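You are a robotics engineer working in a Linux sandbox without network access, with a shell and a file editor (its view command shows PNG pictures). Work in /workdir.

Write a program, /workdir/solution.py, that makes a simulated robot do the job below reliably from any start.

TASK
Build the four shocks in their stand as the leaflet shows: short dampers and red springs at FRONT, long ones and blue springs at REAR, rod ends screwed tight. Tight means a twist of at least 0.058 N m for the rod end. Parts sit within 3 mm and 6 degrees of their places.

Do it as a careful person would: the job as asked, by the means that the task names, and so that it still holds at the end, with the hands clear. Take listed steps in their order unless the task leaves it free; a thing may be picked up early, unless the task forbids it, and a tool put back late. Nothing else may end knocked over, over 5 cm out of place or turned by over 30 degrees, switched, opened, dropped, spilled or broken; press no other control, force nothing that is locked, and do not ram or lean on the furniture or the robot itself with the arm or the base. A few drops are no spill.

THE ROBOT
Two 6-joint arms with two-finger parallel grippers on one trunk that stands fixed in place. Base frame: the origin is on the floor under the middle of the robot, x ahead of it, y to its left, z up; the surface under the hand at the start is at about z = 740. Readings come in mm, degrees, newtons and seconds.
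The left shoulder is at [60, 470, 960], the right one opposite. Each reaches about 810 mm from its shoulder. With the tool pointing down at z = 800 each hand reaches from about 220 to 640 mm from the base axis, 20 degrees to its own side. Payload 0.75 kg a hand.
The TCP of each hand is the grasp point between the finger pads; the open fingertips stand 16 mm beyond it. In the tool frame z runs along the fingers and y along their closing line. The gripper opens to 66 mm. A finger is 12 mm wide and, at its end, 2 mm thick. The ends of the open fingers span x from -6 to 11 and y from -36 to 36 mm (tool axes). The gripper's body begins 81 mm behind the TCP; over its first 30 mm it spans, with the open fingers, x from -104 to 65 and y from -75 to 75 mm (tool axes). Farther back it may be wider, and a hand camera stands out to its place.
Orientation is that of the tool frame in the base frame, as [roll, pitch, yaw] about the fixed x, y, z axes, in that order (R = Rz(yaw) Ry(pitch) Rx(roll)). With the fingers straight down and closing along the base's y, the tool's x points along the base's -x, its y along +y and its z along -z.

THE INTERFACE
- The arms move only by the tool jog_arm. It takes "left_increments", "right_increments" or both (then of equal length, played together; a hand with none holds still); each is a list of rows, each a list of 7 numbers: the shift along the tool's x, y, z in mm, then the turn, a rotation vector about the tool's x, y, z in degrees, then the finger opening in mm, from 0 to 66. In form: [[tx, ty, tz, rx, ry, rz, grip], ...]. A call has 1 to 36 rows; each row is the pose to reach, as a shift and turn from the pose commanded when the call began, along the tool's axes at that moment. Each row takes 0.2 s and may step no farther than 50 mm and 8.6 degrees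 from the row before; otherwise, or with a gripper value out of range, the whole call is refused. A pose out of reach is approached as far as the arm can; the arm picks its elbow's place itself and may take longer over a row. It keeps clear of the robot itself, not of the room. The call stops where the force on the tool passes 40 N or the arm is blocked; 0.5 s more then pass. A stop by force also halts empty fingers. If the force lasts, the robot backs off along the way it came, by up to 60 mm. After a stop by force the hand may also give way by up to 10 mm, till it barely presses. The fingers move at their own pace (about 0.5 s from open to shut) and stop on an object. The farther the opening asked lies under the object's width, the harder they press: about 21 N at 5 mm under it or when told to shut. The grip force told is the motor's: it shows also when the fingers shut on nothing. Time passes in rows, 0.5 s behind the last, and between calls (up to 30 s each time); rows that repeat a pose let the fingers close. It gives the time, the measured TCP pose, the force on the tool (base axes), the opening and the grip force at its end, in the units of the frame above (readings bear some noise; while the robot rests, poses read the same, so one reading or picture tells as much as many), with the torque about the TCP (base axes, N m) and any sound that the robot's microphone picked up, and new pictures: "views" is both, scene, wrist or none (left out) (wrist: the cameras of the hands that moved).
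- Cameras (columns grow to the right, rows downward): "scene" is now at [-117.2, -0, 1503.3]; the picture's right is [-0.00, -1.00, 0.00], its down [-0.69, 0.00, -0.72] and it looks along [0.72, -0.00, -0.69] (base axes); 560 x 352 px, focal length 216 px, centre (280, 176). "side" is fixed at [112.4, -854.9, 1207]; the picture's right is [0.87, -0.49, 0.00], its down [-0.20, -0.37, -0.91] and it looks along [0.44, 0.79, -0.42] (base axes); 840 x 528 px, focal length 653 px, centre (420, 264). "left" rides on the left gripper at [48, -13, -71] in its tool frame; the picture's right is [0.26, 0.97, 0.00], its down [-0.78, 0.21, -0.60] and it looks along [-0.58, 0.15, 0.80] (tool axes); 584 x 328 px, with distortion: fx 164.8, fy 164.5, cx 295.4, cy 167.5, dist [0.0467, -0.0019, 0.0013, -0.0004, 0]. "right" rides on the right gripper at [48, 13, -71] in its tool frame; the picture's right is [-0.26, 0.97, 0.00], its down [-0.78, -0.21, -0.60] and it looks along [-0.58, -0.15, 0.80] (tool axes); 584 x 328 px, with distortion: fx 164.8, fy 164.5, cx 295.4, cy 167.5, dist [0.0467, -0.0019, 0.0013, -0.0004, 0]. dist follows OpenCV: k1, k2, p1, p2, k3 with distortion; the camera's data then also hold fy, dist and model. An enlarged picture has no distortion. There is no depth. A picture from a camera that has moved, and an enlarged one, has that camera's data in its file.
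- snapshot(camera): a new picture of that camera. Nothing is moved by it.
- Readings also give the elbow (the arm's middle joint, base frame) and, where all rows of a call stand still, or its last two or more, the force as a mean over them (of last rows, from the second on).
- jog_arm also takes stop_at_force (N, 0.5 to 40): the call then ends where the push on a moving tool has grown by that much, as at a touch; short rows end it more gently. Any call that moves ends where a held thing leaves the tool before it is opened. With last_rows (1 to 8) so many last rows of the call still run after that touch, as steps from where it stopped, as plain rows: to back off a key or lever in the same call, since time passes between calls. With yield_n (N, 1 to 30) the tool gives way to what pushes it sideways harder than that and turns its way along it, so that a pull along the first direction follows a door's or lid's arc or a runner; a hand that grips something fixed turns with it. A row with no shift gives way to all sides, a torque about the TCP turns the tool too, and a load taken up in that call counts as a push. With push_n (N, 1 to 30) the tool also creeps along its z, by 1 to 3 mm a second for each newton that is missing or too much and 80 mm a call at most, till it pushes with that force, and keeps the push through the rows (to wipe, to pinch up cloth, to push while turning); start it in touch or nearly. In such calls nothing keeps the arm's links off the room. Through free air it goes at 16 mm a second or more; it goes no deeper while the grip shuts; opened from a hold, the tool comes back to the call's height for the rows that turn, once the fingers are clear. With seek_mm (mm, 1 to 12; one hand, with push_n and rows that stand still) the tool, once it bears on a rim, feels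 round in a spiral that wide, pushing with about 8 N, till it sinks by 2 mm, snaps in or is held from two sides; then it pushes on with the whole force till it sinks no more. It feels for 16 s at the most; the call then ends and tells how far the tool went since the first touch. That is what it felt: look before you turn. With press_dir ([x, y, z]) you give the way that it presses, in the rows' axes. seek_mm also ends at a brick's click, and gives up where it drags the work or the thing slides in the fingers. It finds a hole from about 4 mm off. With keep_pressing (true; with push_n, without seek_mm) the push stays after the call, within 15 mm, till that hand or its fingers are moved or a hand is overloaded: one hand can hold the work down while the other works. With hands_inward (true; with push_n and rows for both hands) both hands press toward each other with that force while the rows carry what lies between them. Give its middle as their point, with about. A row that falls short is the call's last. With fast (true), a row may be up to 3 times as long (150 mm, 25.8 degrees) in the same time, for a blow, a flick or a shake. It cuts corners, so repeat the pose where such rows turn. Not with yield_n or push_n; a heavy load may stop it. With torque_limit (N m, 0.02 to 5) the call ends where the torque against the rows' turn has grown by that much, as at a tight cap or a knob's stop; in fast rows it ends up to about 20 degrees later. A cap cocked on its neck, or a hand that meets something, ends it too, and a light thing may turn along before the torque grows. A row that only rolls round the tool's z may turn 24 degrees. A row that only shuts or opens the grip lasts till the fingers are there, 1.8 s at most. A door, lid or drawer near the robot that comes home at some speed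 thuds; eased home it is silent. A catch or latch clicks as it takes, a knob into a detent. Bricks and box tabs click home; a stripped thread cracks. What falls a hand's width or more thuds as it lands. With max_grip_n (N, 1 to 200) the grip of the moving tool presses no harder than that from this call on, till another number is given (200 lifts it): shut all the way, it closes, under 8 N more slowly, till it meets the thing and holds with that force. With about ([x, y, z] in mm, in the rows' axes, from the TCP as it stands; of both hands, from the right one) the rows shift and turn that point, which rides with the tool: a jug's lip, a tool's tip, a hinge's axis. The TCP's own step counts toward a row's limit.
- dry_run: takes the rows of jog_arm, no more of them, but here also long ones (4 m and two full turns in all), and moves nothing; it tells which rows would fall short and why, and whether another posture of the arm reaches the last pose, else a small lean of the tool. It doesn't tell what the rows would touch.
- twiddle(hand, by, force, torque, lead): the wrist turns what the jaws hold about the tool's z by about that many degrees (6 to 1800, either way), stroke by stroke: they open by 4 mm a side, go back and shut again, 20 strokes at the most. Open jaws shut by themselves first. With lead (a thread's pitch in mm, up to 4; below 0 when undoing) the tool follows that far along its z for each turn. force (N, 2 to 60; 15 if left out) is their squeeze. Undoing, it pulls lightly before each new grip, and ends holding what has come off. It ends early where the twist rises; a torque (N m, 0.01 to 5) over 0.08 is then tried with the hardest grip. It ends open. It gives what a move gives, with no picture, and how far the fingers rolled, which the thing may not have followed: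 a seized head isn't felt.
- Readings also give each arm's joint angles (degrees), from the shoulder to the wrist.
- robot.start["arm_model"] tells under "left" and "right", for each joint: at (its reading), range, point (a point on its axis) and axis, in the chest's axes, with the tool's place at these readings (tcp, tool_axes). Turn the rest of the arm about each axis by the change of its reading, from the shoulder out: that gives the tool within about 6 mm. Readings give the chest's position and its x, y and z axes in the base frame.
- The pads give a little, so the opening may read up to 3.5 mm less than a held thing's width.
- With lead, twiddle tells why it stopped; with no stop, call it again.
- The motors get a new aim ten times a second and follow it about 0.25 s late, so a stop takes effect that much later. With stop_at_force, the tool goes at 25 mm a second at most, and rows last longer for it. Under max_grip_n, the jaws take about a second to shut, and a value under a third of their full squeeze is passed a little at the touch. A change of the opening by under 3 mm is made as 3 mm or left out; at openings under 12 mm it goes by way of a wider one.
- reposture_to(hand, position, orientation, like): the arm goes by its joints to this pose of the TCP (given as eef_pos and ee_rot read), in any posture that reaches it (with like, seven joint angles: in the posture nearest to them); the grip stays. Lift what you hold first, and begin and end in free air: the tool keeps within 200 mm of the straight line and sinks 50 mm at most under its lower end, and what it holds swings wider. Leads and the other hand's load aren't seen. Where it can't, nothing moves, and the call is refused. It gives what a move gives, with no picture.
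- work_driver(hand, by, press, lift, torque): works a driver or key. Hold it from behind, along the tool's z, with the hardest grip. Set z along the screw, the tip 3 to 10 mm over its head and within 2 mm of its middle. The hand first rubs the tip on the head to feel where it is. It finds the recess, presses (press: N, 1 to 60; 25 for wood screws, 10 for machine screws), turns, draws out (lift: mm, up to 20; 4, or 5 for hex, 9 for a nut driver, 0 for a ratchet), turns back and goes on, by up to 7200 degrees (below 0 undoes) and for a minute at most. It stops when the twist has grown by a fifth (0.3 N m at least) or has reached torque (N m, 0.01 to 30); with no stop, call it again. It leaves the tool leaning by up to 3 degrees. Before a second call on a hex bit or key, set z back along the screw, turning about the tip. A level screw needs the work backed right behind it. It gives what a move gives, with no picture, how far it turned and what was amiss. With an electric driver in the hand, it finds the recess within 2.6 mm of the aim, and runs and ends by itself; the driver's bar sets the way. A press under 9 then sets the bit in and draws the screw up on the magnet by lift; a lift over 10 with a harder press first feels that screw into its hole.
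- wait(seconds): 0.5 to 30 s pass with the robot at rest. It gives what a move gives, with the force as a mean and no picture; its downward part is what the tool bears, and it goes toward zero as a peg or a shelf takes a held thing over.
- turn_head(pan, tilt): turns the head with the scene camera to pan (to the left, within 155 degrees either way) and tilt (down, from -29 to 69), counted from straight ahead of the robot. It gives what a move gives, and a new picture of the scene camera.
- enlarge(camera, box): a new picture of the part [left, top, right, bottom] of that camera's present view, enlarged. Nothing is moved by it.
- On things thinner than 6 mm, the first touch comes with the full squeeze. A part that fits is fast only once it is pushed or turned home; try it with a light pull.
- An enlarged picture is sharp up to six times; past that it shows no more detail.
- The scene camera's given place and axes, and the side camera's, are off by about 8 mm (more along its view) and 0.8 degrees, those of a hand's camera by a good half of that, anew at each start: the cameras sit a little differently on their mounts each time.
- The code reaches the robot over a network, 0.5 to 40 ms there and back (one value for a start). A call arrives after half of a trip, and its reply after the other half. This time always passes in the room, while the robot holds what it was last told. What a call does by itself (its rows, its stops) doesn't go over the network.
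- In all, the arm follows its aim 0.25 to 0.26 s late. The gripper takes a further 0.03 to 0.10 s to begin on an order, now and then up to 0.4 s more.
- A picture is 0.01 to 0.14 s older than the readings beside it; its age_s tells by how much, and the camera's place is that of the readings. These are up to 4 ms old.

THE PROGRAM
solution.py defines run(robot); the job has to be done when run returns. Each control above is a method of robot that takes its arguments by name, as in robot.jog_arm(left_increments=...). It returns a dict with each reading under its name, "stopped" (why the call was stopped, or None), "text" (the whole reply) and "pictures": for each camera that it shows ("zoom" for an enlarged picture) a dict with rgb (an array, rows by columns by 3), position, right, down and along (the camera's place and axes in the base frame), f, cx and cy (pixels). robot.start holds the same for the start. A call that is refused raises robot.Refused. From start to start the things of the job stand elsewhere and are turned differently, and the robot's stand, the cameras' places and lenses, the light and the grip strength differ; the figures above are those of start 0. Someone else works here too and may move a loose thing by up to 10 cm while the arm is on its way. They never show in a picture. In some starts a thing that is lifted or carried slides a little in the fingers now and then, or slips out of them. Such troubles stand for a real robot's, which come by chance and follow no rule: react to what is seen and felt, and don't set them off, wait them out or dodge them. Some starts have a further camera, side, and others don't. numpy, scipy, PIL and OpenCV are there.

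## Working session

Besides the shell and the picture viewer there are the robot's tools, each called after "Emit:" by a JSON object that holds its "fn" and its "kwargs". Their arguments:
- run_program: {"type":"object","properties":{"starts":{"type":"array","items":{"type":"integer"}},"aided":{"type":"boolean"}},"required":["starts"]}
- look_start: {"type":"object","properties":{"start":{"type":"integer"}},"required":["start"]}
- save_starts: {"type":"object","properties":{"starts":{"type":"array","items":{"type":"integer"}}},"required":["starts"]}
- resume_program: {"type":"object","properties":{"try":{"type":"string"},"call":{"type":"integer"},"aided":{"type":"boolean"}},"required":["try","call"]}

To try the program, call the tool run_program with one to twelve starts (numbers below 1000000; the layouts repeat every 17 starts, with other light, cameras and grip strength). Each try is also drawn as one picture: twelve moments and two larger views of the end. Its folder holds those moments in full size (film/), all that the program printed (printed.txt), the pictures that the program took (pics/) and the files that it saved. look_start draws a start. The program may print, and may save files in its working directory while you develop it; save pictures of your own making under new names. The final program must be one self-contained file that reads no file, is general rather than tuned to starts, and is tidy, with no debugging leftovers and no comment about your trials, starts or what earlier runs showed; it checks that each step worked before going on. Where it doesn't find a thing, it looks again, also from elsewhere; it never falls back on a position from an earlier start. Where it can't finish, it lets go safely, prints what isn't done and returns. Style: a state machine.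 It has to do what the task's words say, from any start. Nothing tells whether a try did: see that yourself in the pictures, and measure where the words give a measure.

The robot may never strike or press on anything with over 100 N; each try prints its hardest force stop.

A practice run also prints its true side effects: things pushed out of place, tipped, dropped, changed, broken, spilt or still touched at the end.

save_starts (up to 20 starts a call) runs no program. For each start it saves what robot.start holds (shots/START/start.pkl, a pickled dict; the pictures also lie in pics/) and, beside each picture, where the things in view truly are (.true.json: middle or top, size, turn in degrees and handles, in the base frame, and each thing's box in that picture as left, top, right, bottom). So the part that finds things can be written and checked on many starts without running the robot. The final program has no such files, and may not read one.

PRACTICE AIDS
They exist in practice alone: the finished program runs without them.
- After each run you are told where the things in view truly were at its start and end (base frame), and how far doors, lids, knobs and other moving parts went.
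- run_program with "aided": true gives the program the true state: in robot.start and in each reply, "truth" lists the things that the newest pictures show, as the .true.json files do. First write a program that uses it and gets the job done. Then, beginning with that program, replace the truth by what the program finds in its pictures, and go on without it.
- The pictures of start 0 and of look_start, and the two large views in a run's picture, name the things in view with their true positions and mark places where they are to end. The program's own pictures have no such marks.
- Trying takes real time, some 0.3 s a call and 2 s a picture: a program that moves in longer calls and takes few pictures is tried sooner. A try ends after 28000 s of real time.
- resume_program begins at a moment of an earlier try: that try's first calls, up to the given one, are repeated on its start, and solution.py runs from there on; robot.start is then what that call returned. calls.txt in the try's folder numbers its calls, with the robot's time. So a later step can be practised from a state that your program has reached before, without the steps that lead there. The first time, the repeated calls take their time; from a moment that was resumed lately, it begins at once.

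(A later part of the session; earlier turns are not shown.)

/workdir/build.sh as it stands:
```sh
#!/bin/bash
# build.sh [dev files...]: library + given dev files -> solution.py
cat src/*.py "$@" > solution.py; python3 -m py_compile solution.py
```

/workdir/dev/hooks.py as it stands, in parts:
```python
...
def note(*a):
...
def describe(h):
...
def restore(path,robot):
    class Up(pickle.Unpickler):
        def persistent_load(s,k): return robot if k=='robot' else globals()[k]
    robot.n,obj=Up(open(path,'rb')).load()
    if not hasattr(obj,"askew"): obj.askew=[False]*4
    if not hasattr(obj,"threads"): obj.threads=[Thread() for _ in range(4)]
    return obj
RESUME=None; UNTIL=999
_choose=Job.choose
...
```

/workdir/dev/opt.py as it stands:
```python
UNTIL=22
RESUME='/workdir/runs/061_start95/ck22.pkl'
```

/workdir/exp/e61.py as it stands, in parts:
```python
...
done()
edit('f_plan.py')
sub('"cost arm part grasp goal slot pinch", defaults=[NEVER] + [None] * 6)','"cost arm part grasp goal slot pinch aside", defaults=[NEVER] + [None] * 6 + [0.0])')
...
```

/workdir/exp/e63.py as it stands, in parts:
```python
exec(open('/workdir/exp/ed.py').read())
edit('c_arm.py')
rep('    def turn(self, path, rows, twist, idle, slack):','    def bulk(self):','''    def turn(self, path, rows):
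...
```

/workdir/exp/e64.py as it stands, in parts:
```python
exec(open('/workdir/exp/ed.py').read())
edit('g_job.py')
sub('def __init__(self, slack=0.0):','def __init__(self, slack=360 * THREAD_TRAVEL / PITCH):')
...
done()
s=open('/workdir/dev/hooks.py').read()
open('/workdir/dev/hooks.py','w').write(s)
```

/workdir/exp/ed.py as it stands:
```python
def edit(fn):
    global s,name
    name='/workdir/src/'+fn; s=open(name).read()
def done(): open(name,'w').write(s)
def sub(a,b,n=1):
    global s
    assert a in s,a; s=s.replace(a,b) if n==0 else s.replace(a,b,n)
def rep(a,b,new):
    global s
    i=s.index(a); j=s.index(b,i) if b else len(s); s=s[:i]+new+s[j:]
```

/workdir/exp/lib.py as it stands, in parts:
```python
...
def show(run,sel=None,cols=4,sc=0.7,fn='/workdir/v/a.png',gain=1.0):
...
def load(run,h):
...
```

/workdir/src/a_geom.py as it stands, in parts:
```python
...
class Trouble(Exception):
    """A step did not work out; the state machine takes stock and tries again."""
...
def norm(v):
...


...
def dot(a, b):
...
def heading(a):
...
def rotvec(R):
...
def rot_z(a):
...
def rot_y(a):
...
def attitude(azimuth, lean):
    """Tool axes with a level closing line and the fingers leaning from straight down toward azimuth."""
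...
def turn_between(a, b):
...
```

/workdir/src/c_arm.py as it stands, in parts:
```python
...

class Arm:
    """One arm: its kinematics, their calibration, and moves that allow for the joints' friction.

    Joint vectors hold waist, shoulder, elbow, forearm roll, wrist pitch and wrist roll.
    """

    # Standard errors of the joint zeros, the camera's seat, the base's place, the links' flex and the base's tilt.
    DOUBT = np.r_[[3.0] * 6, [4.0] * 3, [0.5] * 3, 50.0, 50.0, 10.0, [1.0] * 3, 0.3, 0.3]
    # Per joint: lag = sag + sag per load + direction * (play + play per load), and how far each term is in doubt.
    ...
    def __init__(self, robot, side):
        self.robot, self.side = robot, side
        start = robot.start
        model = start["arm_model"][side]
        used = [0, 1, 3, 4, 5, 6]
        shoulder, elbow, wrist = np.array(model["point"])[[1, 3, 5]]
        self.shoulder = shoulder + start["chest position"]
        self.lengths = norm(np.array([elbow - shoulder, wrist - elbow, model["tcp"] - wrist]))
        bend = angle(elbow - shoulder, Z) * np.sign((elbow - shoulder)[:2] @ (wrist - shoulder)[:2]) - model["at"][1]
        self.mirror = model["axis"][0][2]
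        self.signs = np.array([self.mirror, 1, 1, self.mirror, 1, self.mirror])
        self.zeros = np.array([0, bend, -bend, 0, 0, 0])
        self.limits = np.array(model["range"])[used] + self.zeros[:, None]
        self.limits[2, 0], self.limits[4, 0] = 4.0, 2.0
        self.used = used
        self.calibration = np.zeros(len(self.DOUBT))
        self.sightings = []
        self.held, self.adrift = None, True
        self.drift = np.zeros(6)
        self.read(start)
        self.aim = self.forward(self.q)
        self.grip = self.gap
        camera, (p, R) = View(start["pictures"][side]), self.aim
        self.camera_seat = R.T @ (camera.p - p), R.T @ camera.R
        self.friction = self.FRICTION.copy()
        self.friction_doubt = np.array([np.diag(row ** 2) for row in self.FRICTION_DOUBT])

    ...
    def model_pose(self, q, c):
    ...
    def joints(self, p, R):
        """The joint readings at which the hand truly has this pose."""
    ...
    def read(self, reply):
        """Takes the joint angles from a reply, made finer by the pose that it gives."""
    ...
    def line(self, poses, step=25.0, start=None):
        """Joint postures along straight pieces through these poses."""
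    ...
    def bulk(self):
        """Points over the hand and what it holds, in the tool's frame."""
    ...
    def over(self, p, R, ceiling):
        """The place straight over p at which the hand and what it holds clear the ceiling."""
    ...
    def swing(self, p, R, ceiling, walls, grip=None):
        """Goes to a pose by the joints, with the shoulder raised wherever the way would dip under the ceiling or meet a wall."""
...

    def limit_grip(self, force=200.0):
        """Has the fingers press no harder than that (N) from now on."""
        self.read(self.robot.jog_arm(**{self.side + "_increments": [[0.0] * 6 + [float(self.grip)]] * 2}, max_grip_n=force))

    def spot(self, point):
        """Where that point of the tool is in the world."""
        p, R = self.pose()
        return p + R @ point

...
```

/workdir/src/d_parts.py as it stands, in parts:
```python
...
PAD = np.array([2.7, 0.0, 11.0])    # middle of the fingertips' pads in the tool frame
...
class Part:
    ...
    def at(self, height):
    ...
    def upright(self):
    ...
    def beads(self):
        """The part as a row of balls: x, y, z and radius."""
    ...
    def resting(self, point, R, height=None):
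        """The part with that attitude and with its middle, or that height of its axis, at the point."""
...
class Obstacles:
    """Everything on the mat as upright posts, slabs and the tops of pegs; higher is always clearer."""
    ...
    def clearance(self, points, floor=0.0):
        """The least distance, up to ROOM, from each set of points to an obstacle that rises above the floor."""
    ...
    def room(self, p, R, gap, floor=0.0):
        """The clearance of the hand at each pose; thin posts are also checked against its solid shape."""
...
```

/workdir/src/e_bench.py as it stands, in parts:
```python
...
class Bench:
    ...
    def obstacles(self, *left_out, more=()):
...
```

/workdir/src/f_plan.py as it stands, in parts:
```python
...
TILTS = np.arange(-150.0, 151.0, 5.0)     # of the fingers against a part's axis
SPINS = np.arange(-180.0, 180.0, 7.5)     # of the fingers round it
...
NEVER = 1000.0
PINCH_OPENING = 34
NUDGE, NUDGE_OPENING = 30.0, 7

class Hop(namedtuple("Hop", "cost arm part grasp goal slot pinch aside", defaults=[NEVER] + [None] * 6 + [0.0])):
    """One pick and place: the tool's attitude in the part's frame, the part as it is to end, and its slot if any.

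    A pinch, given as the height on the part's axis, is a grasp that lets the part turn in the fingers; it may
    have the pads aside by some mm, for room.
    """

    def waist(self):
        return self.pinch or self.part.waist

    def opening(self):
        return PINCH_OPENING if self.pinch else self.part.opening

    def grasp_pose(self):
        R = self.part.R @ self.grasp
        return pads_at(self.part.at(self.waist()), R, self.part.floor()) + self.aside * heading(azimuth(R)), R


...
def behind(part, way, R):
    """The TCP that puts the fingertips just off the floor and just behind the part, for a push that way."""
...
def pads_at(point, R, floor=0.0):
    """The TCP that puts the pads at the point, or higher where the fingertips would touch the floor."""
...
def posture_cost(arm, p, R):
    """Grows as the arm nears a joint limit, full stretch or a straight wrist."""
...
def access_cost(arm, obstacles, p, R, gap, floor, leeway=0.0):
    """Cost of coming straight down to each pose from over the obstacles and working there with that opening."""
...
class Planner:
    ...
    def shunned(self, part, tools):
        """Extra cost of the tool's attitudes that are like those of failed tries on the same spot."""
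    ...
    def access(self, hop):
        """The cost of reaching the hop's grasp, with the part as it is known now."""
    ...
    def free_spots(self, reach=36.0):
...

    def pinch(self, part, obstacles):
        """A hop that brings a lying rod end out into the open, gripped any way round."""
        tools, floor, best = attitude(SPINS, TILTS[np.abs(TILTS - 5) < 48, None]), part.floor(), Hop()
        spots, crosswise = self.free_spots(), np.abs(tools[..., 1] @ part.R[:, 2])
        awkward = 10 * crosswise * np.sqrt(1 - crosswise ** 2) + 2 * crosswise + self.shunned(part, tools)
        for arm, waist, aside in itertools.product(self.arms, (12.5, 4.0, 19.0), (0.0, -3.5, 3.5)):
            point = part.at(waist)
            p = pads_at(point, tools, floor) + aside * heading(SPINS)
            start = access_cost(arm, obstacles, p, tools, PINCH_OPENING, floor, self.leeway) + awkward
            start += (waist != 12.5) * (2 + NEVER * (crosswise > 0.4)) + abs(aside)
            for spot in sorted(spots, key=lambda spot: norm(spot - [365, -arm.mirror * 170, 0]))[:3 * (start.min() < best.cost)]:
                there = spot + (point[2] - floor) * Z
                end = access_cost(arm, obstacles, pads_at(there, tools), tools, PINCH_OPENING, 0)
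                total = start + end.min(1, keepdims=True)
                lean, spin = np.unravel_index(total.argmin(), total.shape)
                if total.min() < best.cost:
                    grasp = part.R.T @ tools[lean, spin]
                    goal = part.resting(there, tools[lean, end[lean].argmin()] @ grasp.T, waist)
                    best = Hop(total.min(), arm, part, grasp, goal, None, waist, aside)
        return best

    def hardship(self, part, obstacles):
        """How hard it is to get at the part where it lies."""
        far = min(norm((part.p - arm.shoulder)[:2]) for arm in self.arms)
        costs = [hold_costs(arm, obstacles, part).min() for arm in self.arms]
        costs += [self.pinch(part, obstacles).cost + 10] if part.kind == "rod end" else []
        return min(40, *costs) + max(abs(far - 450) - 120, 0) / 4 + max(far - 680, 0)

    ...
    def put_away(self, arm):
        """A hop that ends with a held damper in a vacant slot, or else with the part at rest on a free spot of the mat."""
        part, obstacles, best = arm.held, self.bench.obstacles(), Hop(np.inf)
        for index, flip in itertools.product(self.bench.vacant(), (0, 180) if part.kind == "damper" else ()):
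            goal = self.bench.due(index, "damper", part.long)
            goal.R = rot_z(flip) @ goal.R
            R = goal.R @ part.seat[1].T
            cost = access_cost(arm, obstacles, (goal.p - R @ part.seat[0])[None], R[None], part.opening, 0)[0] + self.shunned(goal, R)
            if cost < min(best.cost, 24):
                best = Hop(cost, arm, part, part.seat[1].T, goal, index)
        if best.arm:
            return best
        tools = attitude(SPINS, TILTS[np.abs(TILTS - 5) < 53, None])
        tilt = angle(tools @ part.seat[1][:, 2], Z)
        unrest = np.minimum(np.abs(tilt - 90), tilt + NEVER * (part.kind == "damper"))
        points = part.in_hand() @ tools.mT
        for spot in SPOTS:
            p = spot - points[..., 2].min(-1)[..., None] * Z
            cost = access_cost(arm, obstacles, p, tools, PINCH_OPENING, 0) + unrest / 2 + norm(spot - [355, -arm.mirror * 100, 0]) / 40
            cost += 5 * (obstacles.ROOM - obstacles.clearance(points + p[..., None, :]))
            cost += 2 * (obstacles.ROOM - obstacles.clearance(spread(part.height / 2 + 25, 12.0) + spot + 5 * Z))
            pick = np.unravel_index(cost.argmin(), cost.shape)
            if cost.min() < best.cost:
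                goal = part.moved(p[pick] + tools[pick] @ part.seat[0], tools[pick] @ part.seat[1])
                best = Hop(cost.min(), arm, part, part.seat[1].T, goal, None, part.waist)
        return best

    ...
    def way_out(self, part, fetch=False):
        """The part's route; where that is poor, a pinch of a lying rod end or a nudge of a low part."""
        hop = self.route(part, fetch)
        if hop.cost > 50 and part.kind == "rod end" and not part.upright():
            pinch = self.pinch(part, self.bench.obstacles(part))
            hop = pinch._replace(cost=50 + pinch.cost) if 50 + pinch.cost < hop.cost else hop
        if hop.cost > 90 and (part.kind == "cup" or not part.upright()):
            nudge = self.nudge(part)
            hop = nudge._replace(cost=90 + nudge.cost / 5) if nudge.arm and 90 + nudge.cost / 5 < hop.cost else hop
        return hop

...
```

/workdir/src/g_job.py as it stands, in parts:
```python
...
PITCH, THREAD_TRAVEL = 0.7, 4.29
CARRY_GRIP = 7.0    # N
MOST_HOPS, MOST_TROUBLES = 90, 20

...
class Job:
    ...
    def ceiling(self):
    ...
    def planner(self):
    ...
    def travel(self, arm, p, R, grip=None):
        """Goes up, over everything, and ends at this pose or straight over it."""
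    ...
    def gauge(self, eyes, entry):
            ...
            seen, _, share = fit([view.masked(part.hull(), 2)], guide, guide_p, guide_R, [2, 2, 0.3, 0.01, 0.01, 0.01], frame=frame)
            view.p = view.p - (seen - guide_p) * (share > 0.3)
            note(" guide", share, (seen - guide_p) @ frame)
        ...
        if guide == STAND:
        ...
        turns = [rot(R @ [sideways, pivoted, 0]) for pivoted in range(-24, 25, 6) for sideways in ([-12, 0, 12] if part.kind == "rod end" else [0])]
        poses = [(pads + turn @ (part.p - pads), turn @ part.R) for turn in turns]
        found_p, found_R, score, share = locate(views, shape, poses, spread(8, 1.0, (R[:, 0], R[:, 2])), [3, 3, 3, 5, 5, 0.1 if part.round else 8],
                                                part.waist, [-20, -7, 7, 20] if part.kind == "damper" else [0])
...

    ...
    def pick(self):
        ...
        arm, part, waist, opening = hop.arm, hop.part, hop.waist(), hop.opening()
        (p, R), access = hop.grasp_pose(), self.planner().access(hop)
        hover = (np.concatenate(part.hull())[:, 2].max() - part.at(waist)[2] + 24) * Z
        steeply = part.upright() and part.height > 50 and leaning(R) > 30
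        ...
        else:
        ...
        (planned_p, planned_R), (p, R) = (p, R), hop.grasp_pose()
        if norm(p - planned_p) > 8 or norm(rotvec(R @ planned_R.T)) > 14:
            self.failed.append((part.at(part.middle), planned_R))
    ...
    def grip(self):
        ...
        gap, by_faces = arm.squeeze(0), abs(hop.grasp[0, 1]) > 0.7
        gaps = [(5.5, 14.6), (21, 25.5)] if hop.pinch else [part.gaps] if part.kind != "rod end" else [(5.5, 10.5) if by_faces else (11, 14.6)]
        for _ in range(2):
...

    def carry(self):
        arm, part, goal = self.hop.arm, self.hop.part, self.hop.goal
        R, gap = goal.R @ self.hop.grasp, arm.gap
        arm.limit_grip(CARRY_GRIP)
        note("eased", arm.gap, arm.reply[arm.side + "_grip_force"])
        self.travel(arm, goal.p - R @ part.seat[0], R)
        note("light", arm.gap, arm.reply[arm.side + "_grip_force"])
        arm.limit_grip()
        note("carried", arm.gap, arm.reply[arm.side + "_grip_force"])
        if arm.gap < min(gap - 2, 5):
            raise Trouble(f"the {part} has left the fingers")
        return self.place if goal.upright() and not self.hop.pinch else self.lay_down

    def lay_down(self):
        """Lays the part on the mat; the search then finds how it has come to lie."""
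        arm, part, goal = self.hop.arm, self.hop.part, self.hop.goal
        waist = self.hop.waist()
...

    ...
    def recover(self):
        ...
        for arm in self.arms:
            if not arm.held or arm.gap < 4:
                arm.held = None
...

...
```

```bash
cd /workdir; tail -n +41 exp/lib.py | cut -c1-200; cat > exp/s1.py <<'E'
exec(open('/workdir/exp/lib.py').read())
job=load('064_start111',19); A=job.arms[0]; job.hop=None
part=[p for p in job.bench.loose if p.kind=='rod end' and p.upright() and p.p[0]>635][0]; job.bench.loose.remove(part)
R0=attitude(120,-35); part.seat=(PAD-18.5*(R0.T@Z),R0.T); A.held=part; A.gap=12.5
p0=np.array([355,-70,18.5+18])-R0@PAD; c=job.ceiling(); A.q=A.joints(A.over(p0,R0,c),R0)
R=attitude(-38,50); p=A.over(np.array([361,-73,5.])-R@PAD,R,c)
out=[]; A.send=lambda cmds:out.extend(cmds); A.learn_friction=lambda *a:0
print(A.q,A.limits.T)
A.swing(p,R,c,Obstacles([],job.bench.leaflet))
for k,(q,g) in enumerate(out):
    P,Rr=A.model_pose(q,A.calibration); print(k,q.round(0),P.round(0),(A.bulk()@Rr.T+P)[:,2].min().round(0))
E
python3 exp/s1.py 2>&1 | tail -45 | cut -c1-130
```

```text
    I=np.clip(v.rgb+v.blocked[...,None]*[0,0,.2],0,255).astype(np.uint8).copy(); pts,n=outline(v,shape,p,R)
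    for u in v.project(pts@R.T+p): cv2.circle(I,tuple(np.clip(u*16,-1e6,1e6).astype(int).tolist()),10,(255,0,255),-1,cv2.LINE_AA,4)
    return label(I[::-1,::-1] if flip else I,t)
def show(run,sel=None,cols=4,sc=0.7,fn='/workdir/v/a.png',gain=1.0):
    PICS=pickle.load(open(glob.glob('/workdir/runs/%s*/log.pkl'%run)[0],'rb'))[0]; ims=[]
    for i,(k,(d,pts,*_)) in enumerate(PICS.items()):
        if sel is not None and not any(s==i or isinstance(s,str) and s.replace('_',' ') in k+' ' for s in sel): continue
        v=undump(d); I=np.clip(255*(v.rgb/255)**gain+v.blocked[...,None]*[0,0,.12],0,255).astype(np.uint8).copy()
        if pts is not None:
            for u in v.project(pts): cv2.circle(I,tuple(np.clip(u*16,-1e6,1e6).astype(int).tolist()),12,(255,0,255),-1,cv2.LINE_AA,4)
        ims.append(label(cv2.resize(I[::-1,::-1] if I.shape[1]==584 else I,None,fx=sc,fy=sc,interpolation=cv2.INTER_AREA),k))
    save(ims,fn,cols)
class FakeRobot:
    def __init__(s,n=0): s.start=pickle.load(open('/workdir/shots/%d/start.pkl'%n,'rb')); s.Refused=Exception
def table(c,tilts,lo=-90,hi=90):
    m=(SPINS>=lo)&(SPINS<=hi); print('   ',' '.join('%3d'%x for x in SPINS[m]))
    for t,r in zip(tilts,c): print('%3d'%t,' '.join('  .' if x>=NEVER else '%3d'%x for x in r[m]))
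def pano(n,ks=(0,)):
    o=pickle.load(open(sorted(glob.glob('/workdir/runs/*_start%d/pano.pkl'%n))[-1],'rb')); return [undump(o[s,k]) for k in ks for s in('left','right')],o['cal']
def cmap(v):
    C=dict(black=(255,0,255),white=(255,255,255),red=(255,0,0),blue=(0,80,255),wood=(200,150,0),mat=(0,70,0))
    return sum(v.colour(k)[...,None]/255*np.array(c) for k,c in C.items())
def things(n): return json.load(open('/workdir/shots/%d/pics/000_scene.true.json'%(n%17)))['things']
def compare(B,n):
    out=[]; left=list(B.loose)
    for t in things(n):
        c=np.array(t['centre'])-[0,0,740]; nm=t['name'].replace('spring cup','cup'); cand=[p for p in left if str(p)==nm]
        p=min(cand,key=lambda p:norm(p.at(p.height/2)-c),default=None)
        if p is None or norm(p.at(p.height/2)-c)>15: out.append('MISSING %s %s'%(nm,c)); continue
        left.remove(p); tilt=angle(p.R[:,2],Z); e=p.at(p.height/2)-c
        if abs(e[2])>2.5 or abs(tilt-t['tilt'])>6.5 or norm(e)>9: out.append('%s %s err %s tilt %.0f/%d'%(nm,c,e.round(),tilt,t['tilt']))
        elif nm=='rod end' and tilt<10 and abs(wrap(atan2(p.R[1,0],p.R[0,0])-t['yaw']-90,180))>12: out.append('yaw %s %.0f'%(c,wrap(atan2(p.R[1,0],p.R[0,0])-t['yaw']-90,180)))
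    return out+['EXTRA %s %s'%(p,p.p.round()) for p in left]
def wides(n):
    o=pickle.load(open(sorted(glob.glob('/workdir/runs/*_start%d/pano.pkl'%n))[-1],'rb')); return [undump(o[s,k,'w']) for k in (0,1,2) for s in('left','right')]
def load(run,h):
    r=Count(FakeRobot()); DEV['robot']=r; j=restore(glob.glob('/workdir/runs/%s*/ck%d.pkl'%(run,h))[0],r); DEV['job']=j; return j
def pics(run,name):
    P=pickle.load(open(glob.glob('/workdir/runs/%s*/log.pkl'%run)[0],'rb'))[0]
    return [(undump(v[0]),*v[2]) for k,v in P.items() if name.replace('_',' ') in k+' ']
[ 67.22  60.59  32.4  -36.44 108.1  -58.08] [[-175.    -92.78    4.   -175.      2.   -175.  ]
 [ 175.     81.22  166.78  175.    126.    175.  ]]
0 [ 68.  57.  33. -38. 107. -51.] [353. -61. 225.] 199.0
1 [ 68.  55.  34. -38. 107. -45.] [353. -61. 234.] 207.0
2 [ 68.  54.  35. -39. 106. -39.] [353. -62. 242.] 215.0
3 [ 68.  54.  35. -39. 106. -32.] [354. -62. 241.] 214.0
4 [ 68.  54.  36. -40. 105. -26.] [354. -62. 241.] 214.0
5 [ 69.  53.  37. -41. 105. -19.] [354. -62. 240.] 213.0
6 [ 69.  53.  38. -41. 104. -13.] [355. -63. 240.] 213.0
7 [ 69.  53.  39. -42. 104.  -6.] [355. -63. 239.] 213.0
8 [ 69.  53.  39. -43. 103.  -0.] [355. -63. 239.] 213.0
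9 [ 69.  53.  40. -43. 103.   6.] [356. -63. 238.] 213.0
10 [ 69.  52.  41. -44. 102.  13.] [356. -64. 238.] 213.0
11 [ 70.  52.  42. -45. 101.  19.] [356. -64. 238.] 213.0
12 [ 70.  52.  43. -45. 101.  26.] [356. -64. 237.] 213.0
13 [ 70.  52.  43. -46. 100.  32.] [357. -64. 237.] 214.0
14 [ 70.  51.  44. -47. 100.  39.] [357. -64. 236.] 214.0
15 [ 70.  51.  45. -47.  99.  45.] [357. -65. 236.] 214.0
16 [ 71.  51.  46. -48.  99.  51.] [357. -65. 236.] 214.0
17 [ 71.  51.  46. -49.  98.  58.] [357. -65. 235.] 215.0
18 [ 71.  50.  47. -49.  98.  64.] [357. -65. 235.] 215.0
19 [ 71.  50.  48. -50.  97.  71.] [358. -65. 235.] 215.0
20 [ 71.  50.  49. -50.  97.  77.] [358. -65. 234.] 215.0
21 [ 72.  50.  50. -51.  96.  84.] [358. -65. 234.] 215.0
22 [ 72.  49.  50. -52.  96.  90.] [358. -65. 234.] 215.0
23 [ 72.  49.  51. -52.  95.  96.] [358. -66. 233.] 216.0
24 [ 72.  52.  52. -53.  94. 103.] [358. -66. 207.] 189.0
25 [ 72.  53.  53. -54.  94. 109.] [358. -66. 198.] 181.0
26 [ 73.  53.  53. -54.  93. 116.] [357. -66. 189.] 172.0
27 [ 73.  53.  53. -54.  93. 116.] [357. -66. 189.] 172.0
28 [ 73.  53.  53. -54.  93. 116.] [357. -66. 189.] 172.0
29 [ 73.  53.  53. -54.  93. 116.] [357. -66. 189.] 172.0
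30 [ 72.  52.  53. -54.  94. 115.] [359. -66. 200.] 183.0
```

```bash
cd /workdir; python3 - <<'E'
exec(open('/workdir/exp/ed.py').read())
edit('g_job.py')
rep('''    def carry(self):''','''    def lay_down(self):''','''    def carry(self):
        """Takes the part over its goal; a rod end is held lightly, as a hard grip on its round rim can shoot it out."""
        arm, part, goal = self.hop.arm, self.hop.part, self.hop.goal
        R, axis = goal.R @ self.hop.grasp, part.seat[1][:, 2]
        arm.limit_grip(LIGHT_GRIP if part.kind == "rod end" else FULL_GRIP)
        self.travel(arm, goal.p - R @ part.seat[0], R)
        arm.limit_grip(FULL_GRIP)
        note("carried", arm.gap)
        if arm.gap < EMPTY:
            raise Trouble(f"the {part} has left the fingers")
        if part.kind == "damper" and arm.gap < 5 and dot(PAD - part.seat[0], axis) < part.neck:    # it hangs by its rod now
            part.seat = PAD - (part.height - 5) * axis, part.seat[1]
            return self.carry
        return self.place if goal.upright() and not self.hop.pinch else self.lay_down

''')
sub('''CARRY_GRIP = 7.0    # N
''','')
sub('''            arm.limit_grip()
''','''            arm.limit_grip(FULL_GRIP)
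''')
sub('''if not arm.held or arm.gap < 4:''','''if not arm.held or arm.gap < EMPTY:''')
sub('''        poses = [(pads + turn @ (part.p - pads), turn @ part.R) for turn in turns]
''','''        slides = [-14, 0, 14, 28] if part.kind == "damper" and arm.gap < 5 else [0]
        poses = [(pads + turn @ (part.at(slide) - pads), turn @ part.R) for turn in turns for slide in slides]
''')
done()
edit('c_arm.py')
rep('''    def limit_grip(''','''    def spot(self''','''    def limit_grip(self, force):
        """Has the fingers press no harder than that from now on."""
        if force != self.force:
            self.read(self.robot.jog_arm(**{self.side + "_increments": [[0.0] * 6 + [float(self.grip)]] * 2}, max_grip_n=force))
            self.force = force

''')
sub('''        self.grip = self.gap
''','''        self.grip, self.force = self.gap, FULL_GRIP
''')
sub('''class Arm:''','''LIGHT_GRIP, FULL_GRIP = 7.0, 200.0    # N
EMPTY = 1.0    # shut fingers with a smaller gap hold nothing


class Arm:''')
done()
s=open('dev/hooks.py').read()
s=s.replace('''    return obj
RESUME''','''    for A in obj.arms: A.force=getattr(A,'force',200.0)
    return obj
RESUME''')
open('dev/hooks.py','w').write(s)
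E
printf "UNTIL=5\nRESUME='/workdir/runs/064_start114/ck4.pkl'\n" > dev/opt.py; ./build.sh dev/hooks.py dev/opt.py
```

```text
(no output)
```

Emit:
{"fn": "resume_program", "kwargs": {"try": "064_start114", "call": 354}}

```text
start 114: the program ran to its end; ended at 445 s after 126 calls; force stops 0; side effects: none; picture: runs/066_start114/film.png
truly, at the start (base frame, mm): short damper middle [568.0, 148.0, 801.0], turned -97.0 degrees; red spring middle [466.0, 200.0, 769.0], turned 94.0 degrees; spring cup middle [369.0, -395.0, 747.0], turned -72.0 degrees; short damper middle [564.0, 244.0, 801.0], turned -90.0 degrees; red spring middle [567.0, 418.0, 769.0], turned 130.0 degrees; spring cup middle [399.0, 4.0, 747.0], turned -110.0 degrees; long damper middle [566.0, 196.0, 809.0], turned -83.0 degrees; blue spring middle [348.0, 76.0, 777.0], turned 47.0 degrees; spring cup middle [498.0, -188.0, 747.0], turned 66.0 degrees; long damper middle [569.0, 100.0, 809.0], turned -76.0 degrees; blue spring middle [514.0, 329.0, 777.0], turned 152.0 degrees; spring cup middle [417.0, -321.0, 747.0], turned -69.0 degrees; rod end middle [586.0, -163.0, 745.0], turned -162.0 degrees; rod end middle [593.0, -242.0, 766.0], turned -94.0 degrees; rod end middle [575.0, -294.0, 759.0], turned -6.0 degrees; rod end middle [562.0, -367.0, 745.0], turned 19.0 degrees
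truly, at the end (base frame, mm): short damper middle [567.0, 149.0, 801.0], turned -97.0 degrees; red spring middle [466.0, 200.0, 769.0], turned 94.0 degrees; spring cup middle [369.0, -395.0, 747.0], turned -72.0 degrees; short damper middle [564.0, 245.0, 801.0], turned -90.0 degrees; red spring middle [567.0, 418.0, 769.0], turned 130.0 degrees; spring cup middle [399.0, 4.0, 747.0], turned -110.0 degrees; long damper middle [603.0, 6.0, 753.0], turned 108.0 degrees; blue spring middle [348.0, 76.0, 777.0], turned 47.0 degrees; spring cup middle [354.0, -70.0, 747.0], turned 88.0 degrees; long damper middle [505.0, -28.0, 813.0], turned -89.0 degrees; blue spring middle [514.0, 329.0, 777.0], turned 152.0 degrees; spring cup middle [417.0, -321.0, 747.0], turned -69.0 degrees; rod end middle [586.0, -163.0, 745.0], turned -162.0 degrees; rod end middle [593.0, -242.0, 766.0], turned -94.0 degrees; rod end middle [575.0, -294.0, 759.0], turned -6.0 degrees; rod end middle [562.0, -367.0, 745.0], turned 19.0 degrees
Not done: shock 1 from the front lacks its damper, spring, cup, rod end.
Not done: shock 2 from the front lacks its damper, spring, cup, rod end.
Not done: shock 3 from the front lacks its spring, cup, rod end.
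Not done: shock 4 from the front lacks its damper, spring, cup, rod end.
hops 5 calls 480 76 s cpu 25 mem 292 ['carry the right arm was held up: stopped in row 9 (right hand): the held thing lef'] ['STOPPED 364 stopped in row 9 (right hand): the held thing left the tool; the commanded pose is now the measure', "SOUND 364 heard: thud, thud ['rise', 'move', 'glide', 'send']"] []
```

```bash
cd /workdir; grep -v "^ guide\|^wide\|^watch\|^gone" runs/066_start114/notes.txt | cut -c1-200; ls runs/066_start114/film; sed -n 355,368p runs/066_start114/calls.txt | tr '\n' ';'; python3 - <<'E'
exec(open('/workdir/exp/lib.py').read())
show('064_start114',['h3_check','h4_sight','h5_sight','h6_sight','h12_sight'],cols=3,sc=0.8)
E
```

```text
HOP 4 D(505,28) R 8/45>8/45#3 c5 @354
sight 0.84 0.83 (0.2,-0.2,-0.4) (0.0,-0.0,0.0)
reach 0.72
grip 18.1
STOPPED 364 stopped in row 9 (right hand): the held thing left the tool; the commanded pose is now the measured one ['carry', 'travel', 'rise', 'move', 'glide', 'send']
SOUND 364 heard: thud, thud ['rise', 'move', 'glide', 'send']
TROUBLE carry the right arm was held up: stopped in row 9 (right hand): the held thing left the tool; the commanded pose is now the measured one
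search 4 []
  parts d(567,147,60) d(564,243,60) c(399,3,7) S(347,75,36) c(498,-187,7) s(465,199,29) c(417,-320,7) c(369,-394,6) e(593,-242,26) e_(562,-366,4) e_(586,-163,4) e_(575,-293,18) s(567,418,28) S(513,328
HOP 5 c(498,-187) R 31/-10>53/-10(355,-70) c14 @437
sight 0.93 0.97 (-0.1,-0.1,0.0) (-0.0,-0.0,0.1)
reach 0.46
grip 23.5
carried 23.5
gauge 0.82 0.87 (0.1,0.1,-0.5) (0.1,-0.2,0.0)
depth -0.18 14:(-0.6,-0.3,0.7)(-0.4,-0.1,0.2)
open 47.5
check 0.94 0.90 (-0.5,-0.3,-0.5) (-0.2,-0.6,0.0)
00_0s.png
01_20s.png
02_52s.png
03_69s.png
04_100s.png
05_131s.png
06_171s.png
07_202s.png
08_255s.png
09_303s.png
10_385s.png
11_445s.png
355 342.6 s jog_arm;356 342.6 s snapshot;357 342.7 s enlarge;358 345.1 s jog_arm;359 345.1 s snapshot;360 346.9 s jog_arm;361 348.7 s jog_arm;362 350.2 s jog_arm;363 351.3 s jog_arm;364 353.8 s jog_arm;365 355.0 s jog_arm;366 355.7 s jog_arm;367 356.4 s reposture_to;368 357.6 s jog_arm;
```

View /workdir/v/a.png

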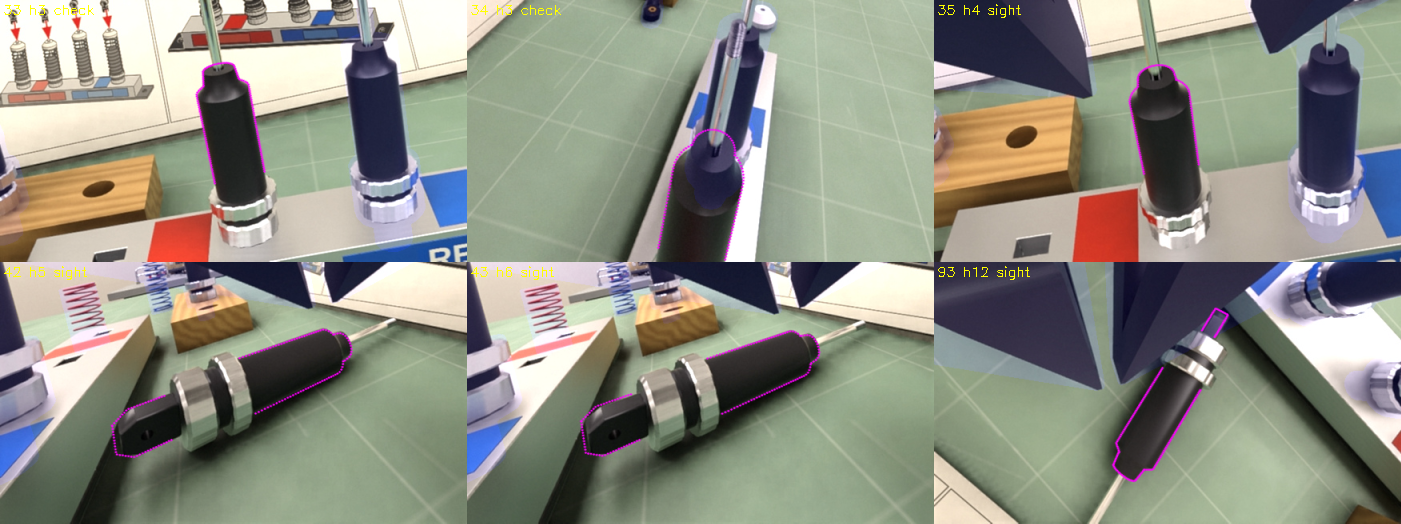

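```bash
cd /workdir; cat src/a_geom.py | sed -n 1,100p; cat src/d_sight.py | sed -n '/^def locate/,$p'
```

```text
import copy
import itertools
from collections import namedtuple

import cv2
import numpy as np
from scipy import ndimage
from scipy.optimize import least_squares
from scipy.spatial import cKDTree
from scipy.spatial.transform import Rotation

# World frame: mm and degrees, z = 0 on the mat, x and y along the mat's printed grid.
X, Y, Z = np.eye(3)
GRID = 50.0
MAT_HEIGHT = 740.0


class Trouble(Exception):
    """A step did not work out; the state machine takes stock and tries again."""


# ---------------------------------------------------------------- geometry

def norm(v):
    return np.linalg.norm(v, axis=-1)


def unit(v):
    v = np.asarray(v, float)
    return v / np.maximum(norm(v), 1e-9)[..., None]


def sin(a):
    return np.sin(np.radians(a))


def cos(a):
    return np.cos(np.radians(a))


def atan2(y, x):
    return np.degrees(np.arctan2(y, x))


def wrap(a, period=360.0):
    return (a + period / 2) % period - period / 2


def dot(a, b):
    return np.sum(a * b, axis=-1)


def stack(*columns):
    return np.stack(np.broadcast_arrays(*columns), -1).astype(float)


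def heading(a):
    return stack(cos(a), sin(a), 0)


def rot(vector):
    return Rotation.from_rotvec(np.radians(vector)).as_matrix()


def rotvec(R):
    return np.degrees(Rotation.from_matrix(R).as_rotvec())


def rot_z(a):
    c, s = cos(a), sin(a)
    return stack(c, -s, 0, s, c, 0, 0, 0, 1).reshape(np.shape(a) + (3, 3))


def rot_y(a):
    c, s = cos(a), sin(a)
    return stack(c, 0, s, 0, 1, 0, -s, 0, c).reshape(np.shape(a) + (3, 3))


def attitude(azimuth, lean):
    """Tool axes with a level closing line and the fingers leaning from straight down toward azimuth."""
    return rot_z(azimuth) @ rot_y(180.0 - lean)


def azimuth(R):
    """The way that a tool faces, read off its closing line."""
    return atan2(-R[0, 1], R[1, 1])


def leaning(R):
    return atan2(-R[2, 0], -R[2, 2])


def angle(a, b):
    return atan2(norm(np.cross(a, b)), dot(a, b))


def turn_between(a, b):
    return rot(unit(np.cross(a, b)) * angle(a, b))


def locate(views, shape, poses, shifts, doubt, pivot, yaws=(0.0,)):
    """Searches round each pose and fits the likeliest finds, turning them round that height of their axis.

    Returns the best as (p, R, match, share of the outline that fits).
    """
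    finds = sorted((search(views, shape, [pose], shifts) for pose in poses), key=lambda find: -find[0])[:5]
    fits = [fit(views, [shape], p, R @ rot_z(yaw), doubt, p + pivot * R[:, 2]) for _, p, R in finds for yaw in yaws]
    return max(((p, R, match(views, shape, p, R)[0], share) for p, R, share in fits), key=lambda find: find[2] + 2 * find[3])
```

```bash
cd /workdir; python3 - <<'E'
exec(open('/workdir/exp/ed.py').read())
edit('f_plan.py')
sub('''    def grasp_pose(self):
        R = self.part.R @ self.grasp
        return pads_at''','''    def tool(self):
        """The tool's attitude at the grasp; the roll of a lying damper does not tilt the closing line."""
        R = self.part.R @ self.grasp
        return turn_between(R[:, 1], R[:, 1] * [1, 1, 0]) @ R if self.part.kind == "damper" else R

    def grasp_pose(self):
        R = self.tool()
        return pads_at''')
sub('''        R = self.part.R @ self.grasp
        return behind(''','''        R = self.tool()
        return behind(''')
rep('''    def pinch(self''','''            for spot in sorted(spots''','''    def pinch(self, part, obstacles):
        """A hop that brings a lying rod end or damper out into the open; the fingers turn it as they close."""
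        tools, floor, best = attitude(SPINS, TILTS[np.abs(TILTS - 5) < 53, None]), part.floor(), Hop()
        spots, crosswise = self.free_spots(max(36, part.waist)), np.abs(tools[..., 1] @ part.R[:, 2])
        awkward = 10 * crosswise * np.sqrt(1 - crosswise ** 2) + 2 * crosswise + self.shunned(part, tools)
        # Places on the axis, each with the most that the closing line may run along the part there, and its extra cost.
        waists = [(12.5, 1.0, 0), (4.0, 0.4, 2), (19.0, 0.4, 2)] if part.kind == "rod end" else [(48.0, 0.7, 0), (part.waist, 0.6, 2)]
        for arm, (waist, most, extra), aside in itertools.product(self.arms, waists, (0.0, -3.5, 3.5)):
            point, opening = part.at(waist), part.opening + PINCH_ROOM
            p = pads_at(point, tools, floor) + aside * heading(SPINS)
            start = access_cost(arm, obstacles, p, tools, opening, floor, self.leeway) + awkward
            start += extra + NEVER * (crosswise > most) + abs(aside)
''')
sub('''pads_at(there, tools), tools, PINCH_OPENING, 0)''','''pads_at(there, tools), tools, opening, 0)''')
sub('''PINCH_OPENING = 34''','''PINCH_ROOM = 8    # more opening than for a plain grasp''')
sub('''        return PINCH_OPENING if self.pinch else self.part.opening''','''        return self.part.opening + PINCH_ROOM * bool(self.pinch)''')
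sub('''tools, PINCH_OPENING, 0) + unrest''','''tools, part.opening + PINCH_ROOM, 0) + unrest''')
sub('''        costs += [self.pinch(part, obstacles).cost + 10] if part.kind == "rod end" else []''','''        costs += [] if part.round else [self.pinch(part, obstacles).cost + 10]''')
sub('''        if hop.cost > 50 and part.kind == "rod end" and not part.upright():''','''        if hop.cost > 50 and not part.round and not part.upright():''')
sub('''a pinch of a lying rod end or a nudge of a low part''','''a pinch or a nudge''')
done()
edit('g_job.py')
sub('''        gaps = [(5.5, 14.6), (21, 25.5)] if hop.pinch else [part.gaps] if part.kind != "rod end" else [(5.5, 10.5) if by_faces else (11, 14.6)]''',
'''        gaps = [part.gaps] if part.kind != "rod end" else [(5.5, 14.6), (21, 25.5)] if hop.pinch else [(5.5, 10.5) if by_faces else (11, 14.6)]''')
sub('''        (p, R), access = hop.grasp_pose(), self.planner().access(hop)
''','''        (p, R), access, expected = hop.grasp_pose(), self.planner().access(hop), part.R
''')
sub('''norm(rotvec(R @ planned_R.T)) > 14:''','''norm(rotvec(part.R @ expected.T)) > 14:''')
done()
E
cat > exp/s2.py <<'E'
exec(open('/workdir/exp/lib.py').read())
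import time
for run,h in (('064_start114',5),('066_start114',5)):
    job=load(run,h); job.failed=[]; d=[p for p in job.bench.loose if p.kind=='damper' and not p.upright()]
    print(job.bench.leaflet[0].__dict__, [(p.p,p.R[:,2]) for p in d])
    for p in d:
        t=time.time(); hop=job.planner().way_out(p); print(describe(hop) if hop.arm else None,time.time()-t)
        hop=job.planner().pinch(p,job.bench.obstacles(p)); print(describe(hop) if hop.arm else None)
E
python3 exp/s2.py
```

```text
{'middle': array([758.39, -10.15,   0.  ]), 'yaw': np.float64(7.0), 'half': (92, 222), 'top': 300, 'slope': 0.3} [(array([538.05, -47.21,  15.41]), array([ 0.96,  0.25, -0.09]))]
D_(601,-30) RN 75/50>75/50(601,0)_ c95 @472 4.06100606918335
None
{'middle': array([758.39, -10.15,   0.  ]), 'yaw': np.float64(7.0), 'half': (92, 222), 'top': 300, 'slope': 0.3} [(array([542.95,  -8.25,  17.48]), array([ 0.96,  0.25, -0.09]))]
D_(606,8) R 9/-67>83/30#3 c1001 @437 2.5658440589904785
None
```

```bash
cd /workdir; cat > exp/s3.py <<'E'
exec(open('/workdir/exp/lib.py').read())
job=load('064_start114',5); job.failed=[]; p=[p for p in job.bench.loose if p.kind=='damper' and not p.upright()][0]
ob=job.bench.obstacles(p); leans=np.arange(-45,76,10.); tools=attitude(SPINS[::2],leans[:,None])
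for A in job.arms:
  for w in (48,66,105):
    print(A.side,w,'  p=posture, o=obstacle'); P=pads_at(p.at(w),tools,p.floor())
    pc=posture_cost(A,P,tools); c=access_cost(A,ob,P,tools,38 if w<80 else 20,p.floor())
    if w==48 and A is job.arms[0]: print('   ',''.join('%4d'%x for x in SPINS[::2]))
    for l,a,b in zip(leans,pc,c):
        if (b<NEVER).any() or w==48: print('%3d'%l,''.join('   p' if x>=NEVER else '   o' if y>=NEVER else '%4d'%y for x,y in zip(a,b)))
E
python3 exp/s3.py
```

```text
right 48   p=posture, o=obstacle
    -180-165-150-135-120-105 -90 -75 -60 -45 -30 -15   0  15  30  45  60  75  90 105 120 135 150 165
-45    o   o   p   p   o   o   p   p   p   p   p   p   p   p   p   p   p   p   p   p   p   p   p   p
-35    p   o   o   o   o   o   p   p   p   p   p   p   p   p   p   p   p   p   p   p   p   p   p   p
-25    p   p   o   p   o   p   p   p   p   p   p   p   p   p   p   p   p   p   p   p   p   p   p   p
-15    p   p   p   p   p   p   p   p   p   p   p   p   p   p   p   p   p   p   p   p   p   p   p   p
 -5    p   p   p   p   p   p   p   p   p   p   p   p   p   p   p   p   p   p   p   p   p   p   p   p
  5    p   p   p   p   p   p   p   p   p   p   p   p   p   p   p   p   p   p   p   p   p   p   p   p
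 15    p   p   p   p   p   p   p   p   p   p   p   p   p   p   p   p   p   p   p   p   p   p   p   p
 25    p   p   p   p   p   p   p   p   p   p   p   p   p   p   o   o   p   p   p   p   p   p   p   p
 35    p   p   p   p   p   p   p   p   p   p   p   p   p   o   o   o   o   o   p   p   p   p   p   p
 45    p   p   p   p   p   p   p   p   p   p   p   p   o   o   p   p   o   7   p   p   p   p   p   p
 55    p   p   p   p   p   p   p   p   p   p   p   p   o   o   p   p   o   o   p   p   p   p   p   p
 65    p   p   p   p   p   p   p   p   p   p   p   p   o   o   o   o   o   o   p   p   p   p   p   p
 75    p   p   p   p   p   p   p   p   p   p   p   p   p   o   o   o   o   p   p   p   p   p   p   p
right 66   p=posture, o=obstacle
 45    p   p   p   p   p   p   p   p   p   p   p   p   p   o   p   p   o   7   p   p   p   p   p   p
 55    p   p   p   p   p   p   p   p   p   p   p   p   p   o   p   p   o   6   p   p   p   p   p   p
right 105   p=posture, o=obstacle
left 48   p=posture, o=obstacle
-45    p   p   p   p   p   p   p   p   p   p   p   p   p   p   p   p   p   p   p   p   p   p   p   p
-35    p   p   p   p   p   p   p   p   p   p   p   p   p   p   p   p   p   p   p   p   p   p   p   p
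-25    p   p   p   p   p   p   p   p   p   p   p   p   p   p   p   p   p   p   p   p   p   p   p   p
-15    p   p   p   p   p   p   p   p   p   p   p   p   p   p   p   p   p   p   p   p   p   p   p   p
 -5    p   p   p   p   p   p   p   p   p   p   p   p   p   p   p   p   p   p   p   p   p   p   p   p
  5    p   p   p   p   p   p   p   p   p   p   p   p   p   p   p   p   p   p   p   p   p   p   p   p
 15    p   p   p   p   p   p   p   p   p   p   p   p   p   p   p   p   p   p   p   p   p   p   p   p
 25    p   p   p   p   p   p   p   p   p   p   p   p   p   p   p   p   p   p   p   p   p   p   p   p
 35    p   p   p   p   p   p   p   p   p   p   p   p   p   p   p   p   p   p   p   p   p   p   p   p
 45    p   p   p   p   p   p   p   p   p   p   p   p   p   p   p   p   p   p   p   p   p   p   p   p
 55    p   p   p   p   p   p   p   p   p   p   p   p   p   p   p   p   p   p   p   p   p   p   p   p
 65    p   p   p   p   p   p   p   p   p   p   p   p   p   p   p   p   p   p   p   p   p   p   p   p
 75    p   p   p   p   p   p   p   p   p   p   p   p   p   p   p   p   p   p   p   p   p   p   p   p
left 66   p=posture, o=obstacle
left 105   p=posture, o=obstacle
```

```bash
cd /workdir; python3 - <<'E'
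exec(open('/workdir/exp/ed.py').read())
edit('f_plan.py')
rep('''class Hop(''','''    def waist(self):''','''class Hop(namedtuple("Hop", "cost arm part grasp goal slot pinch wider aside", defaults=[NEVER] + [None] * 6 + [0.0] * 2)):
    """One pick and place: the tool's attitude in the part's frame, the part as it is to end, and its slot if any.

    A pinch, given as the height on the part's axis, is a grasp that lets the part turn in the fingers; it opens
    them wider by some mm, and may have the pads aside, for room.
    """

''')
sub('''self.part.opening + PINCH_ROOM * bool(self.pinch)''','''self.part.opening + self.wider''')
sub('''PINCH_ROOM = 8    # more opening than for a plain grasp
''','''# Pinches: the height on the part's axis, how much wider the fingers open, how far their closing line may run along it, extra cost.
PINCHES = {"rod end": [(12.5, 8, 1.0, 0), (4.0, 8, 0.4, 2), (19.0, 8, 0.4, 2)],
           "damper": [(48.0, 8, 0.45, 0), (60.0, 8, 0.45, 1), (56.0, 20, 0.7, 2), (62.0, 36, 0.88, 4)]}
''')
rep('''        # Places on the axis, each''','''            p = pads_at(point, tools, floor)''','''        for arm, (waist, wider, most, extra), aside in itertools.product(self.arms, PINCHES[part.kind], (0.0, -3.5, 3.5)):
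            point, opening = part.at(waist), part.opening + wider
''')
sub('''goal, None, waist, aside)''','''goal, None, waist, wider, aside)''')
sub('''tools, part.opening + PINCH_ROOM, 0) + unrest''','''tools, part.opening + 8, 0) + unrest''')
sub('''part.seat[1].T, goal, None, part.waist)''','''part.seat[1].T, goal, None, part.waist, 8)''')
done()
E
cat > exp/s4.py <<'E'
exec(open('/workdir/exp/lib.py').read())
import time
rng=np.random.default_rng(int(sys.argv[2]))
job=load('064_start114',int(sys.argv[1])); job.failed=[]; B=job.bench; p=[p for p in B.loose if p.kind=='damper' and not p.upright()][0]
hop=job.planner().way_out(p); print(describe(hop) if hop.arm else None)
n=0
while n<16:
    yaw=rng.uniform(-180,180); R=rot_z(yaw)@rot_y(95)@rot_z(rng.uniform(0,180)); c=np.array([rng.uniform(380,650),rng.uniform(-170,300),11.3])
    q=p.resting(c,R); ob=B.obstacles(p); b=q.beads()
    if (ob.clearance(b[:,None,:3])<np.minimum(b[:,3],11)).any(): continue
    n+=1; p.p,p.R=q.p,q.R; t=time.time(); hop=job.planner().way_out(p)
    print('%4d %4d yaw %4d'%(c[0],c[1],yaw),describe(hop)[:-5] if hop.arm and hop.cost<NEVER else None,'%.0fs'%(time.time()-t),flush=True)
E
(python3 exp/s4.py 5 0 > v/o1.txt &  python3 exp/s4.py 12 1 > v/o2.txt; wait); cat v/o1.txt v/o2.txt
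```

```text
D_(601,-30) RP62+0 75/40>-172/40(352,-136)_ c72 @472
 391 -162 yaw   49 D_(397,-155) RP48+0 53/5>60/5(299,-124)_ c51 3s
 577  -87 yaw  128 D_(571,-80) RP56+0 90/30>158/30(345,-142)_ c63 2s
 649  290 yaw   41 D_(656,297) LP56+0 0/20>-98/20(360,201)_ c60 3s
 565   12 yaw   66 None 10s
 592  -57 yaw -149 D_(584,-62) RP48+0 -128/-35>53/-35(305,-130)_ c58 2s
 442 -145 yaw  -17 D_(451,-148) RP48+0 -15/-5>45/-5(368,-197)_ c51 3s
 404  102 yaw  -34 D_(412,97) LP48+0 -30/-20>-30/-20(369,269)_ c52 4s
 433  272 yaw  -72 D_(436,263) L -73/35>-58/35(355,-140)_ c46 2s
 522  199 yaw   92 None 22s
 644  279 yaw -174 D_(635,279) L -175/-10>-70/-10(290,0)_ c49 2s
 499  267 yaw  -84 D_(500,258) L 96/-10>96/-10(290,-70)_ c39 2s
 607 -138 yaw  154 D_(598,-134) RP48+0 -15/30>158/30(370,-149)_ c56 2s
 619  -63 yaw  -86 D_(620,-73) RP48+0 68/50>-165/50(368,-198)_ c59 2s
 638    3 yaw  114 None 5s
 609 -101 yaw   18 D_(617,-98) R 19/30>109/30(355,-140)_ c33 2s
 391  216 yaw  -33 D_(399,211) L -34/10>-64/10(290,-70)_ c39 1s
D_(601,-30) RP62+0 -112/-40>53/-40(286,-139)_ c67 @1081
 418  275 yaw    4 D_(428,276) L -176/30>-71/30(355,-140)_ c34  1s
 434  -46 yaw -131 D_(428,-53) R 48/10>-117/10(355,-210)_ c31  2s
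 431 -131 yaw -111 D_(428,-140) RP48+0 68/5>60/5(281,-155)_ c51  4s
 438  130 yaw  120 D_(433,138) LP48+0 -60/5>-30/5(404,288)_ c50  4s
 420   56 yaw  109 D_(417,65) L -70/5>155/5(290,0)_ c38  2s
 587  -70 yaw   57 D_(592,-62) RP48+0 -120/-30>45/-30(341,-222)_ c52  2s
 602  -92 yaw  119 D_(598,-84) RP56+0 75/40>-165/40(349,-148)_ c61  3s
 482  170 yaw -141 D_(475,165) L 38/40>-82/40(355,-140)_ c47  2s
 568 -109 yaw  -87 D_(568,-118) RP48+0 -90/-30>45/-30(367,-196)_ c52  3s
 409  -74 yaw  -18 D_(418,-77) R -18/0>57/0(355,-210)_ c32  2s
 464  101 yaw  -77 D_(466,91) LP48-3 -52/10>-45/10(361,193)_ c63  5s
 413  174 yaw  -73 D_(416,165) L 107/30>-73/30(355,-140)_ c46  2s
 442  225 yaw -112 D_(439,216) LP48+0 68/-15>-38/-15(275,290)_ c51  4s
 486  272 yaw    7 D_(496,273) LP48+0 7/5>-45/5(367,197)_ c50  4s
 584    0 yaw -107 D_(581,-9) RN 75/40>75/40(589,19)_ c94  16s
 436  255 yaw   89 D_(436,264) L 90/-5>-60/-5(290,0)_ c36  2s
```

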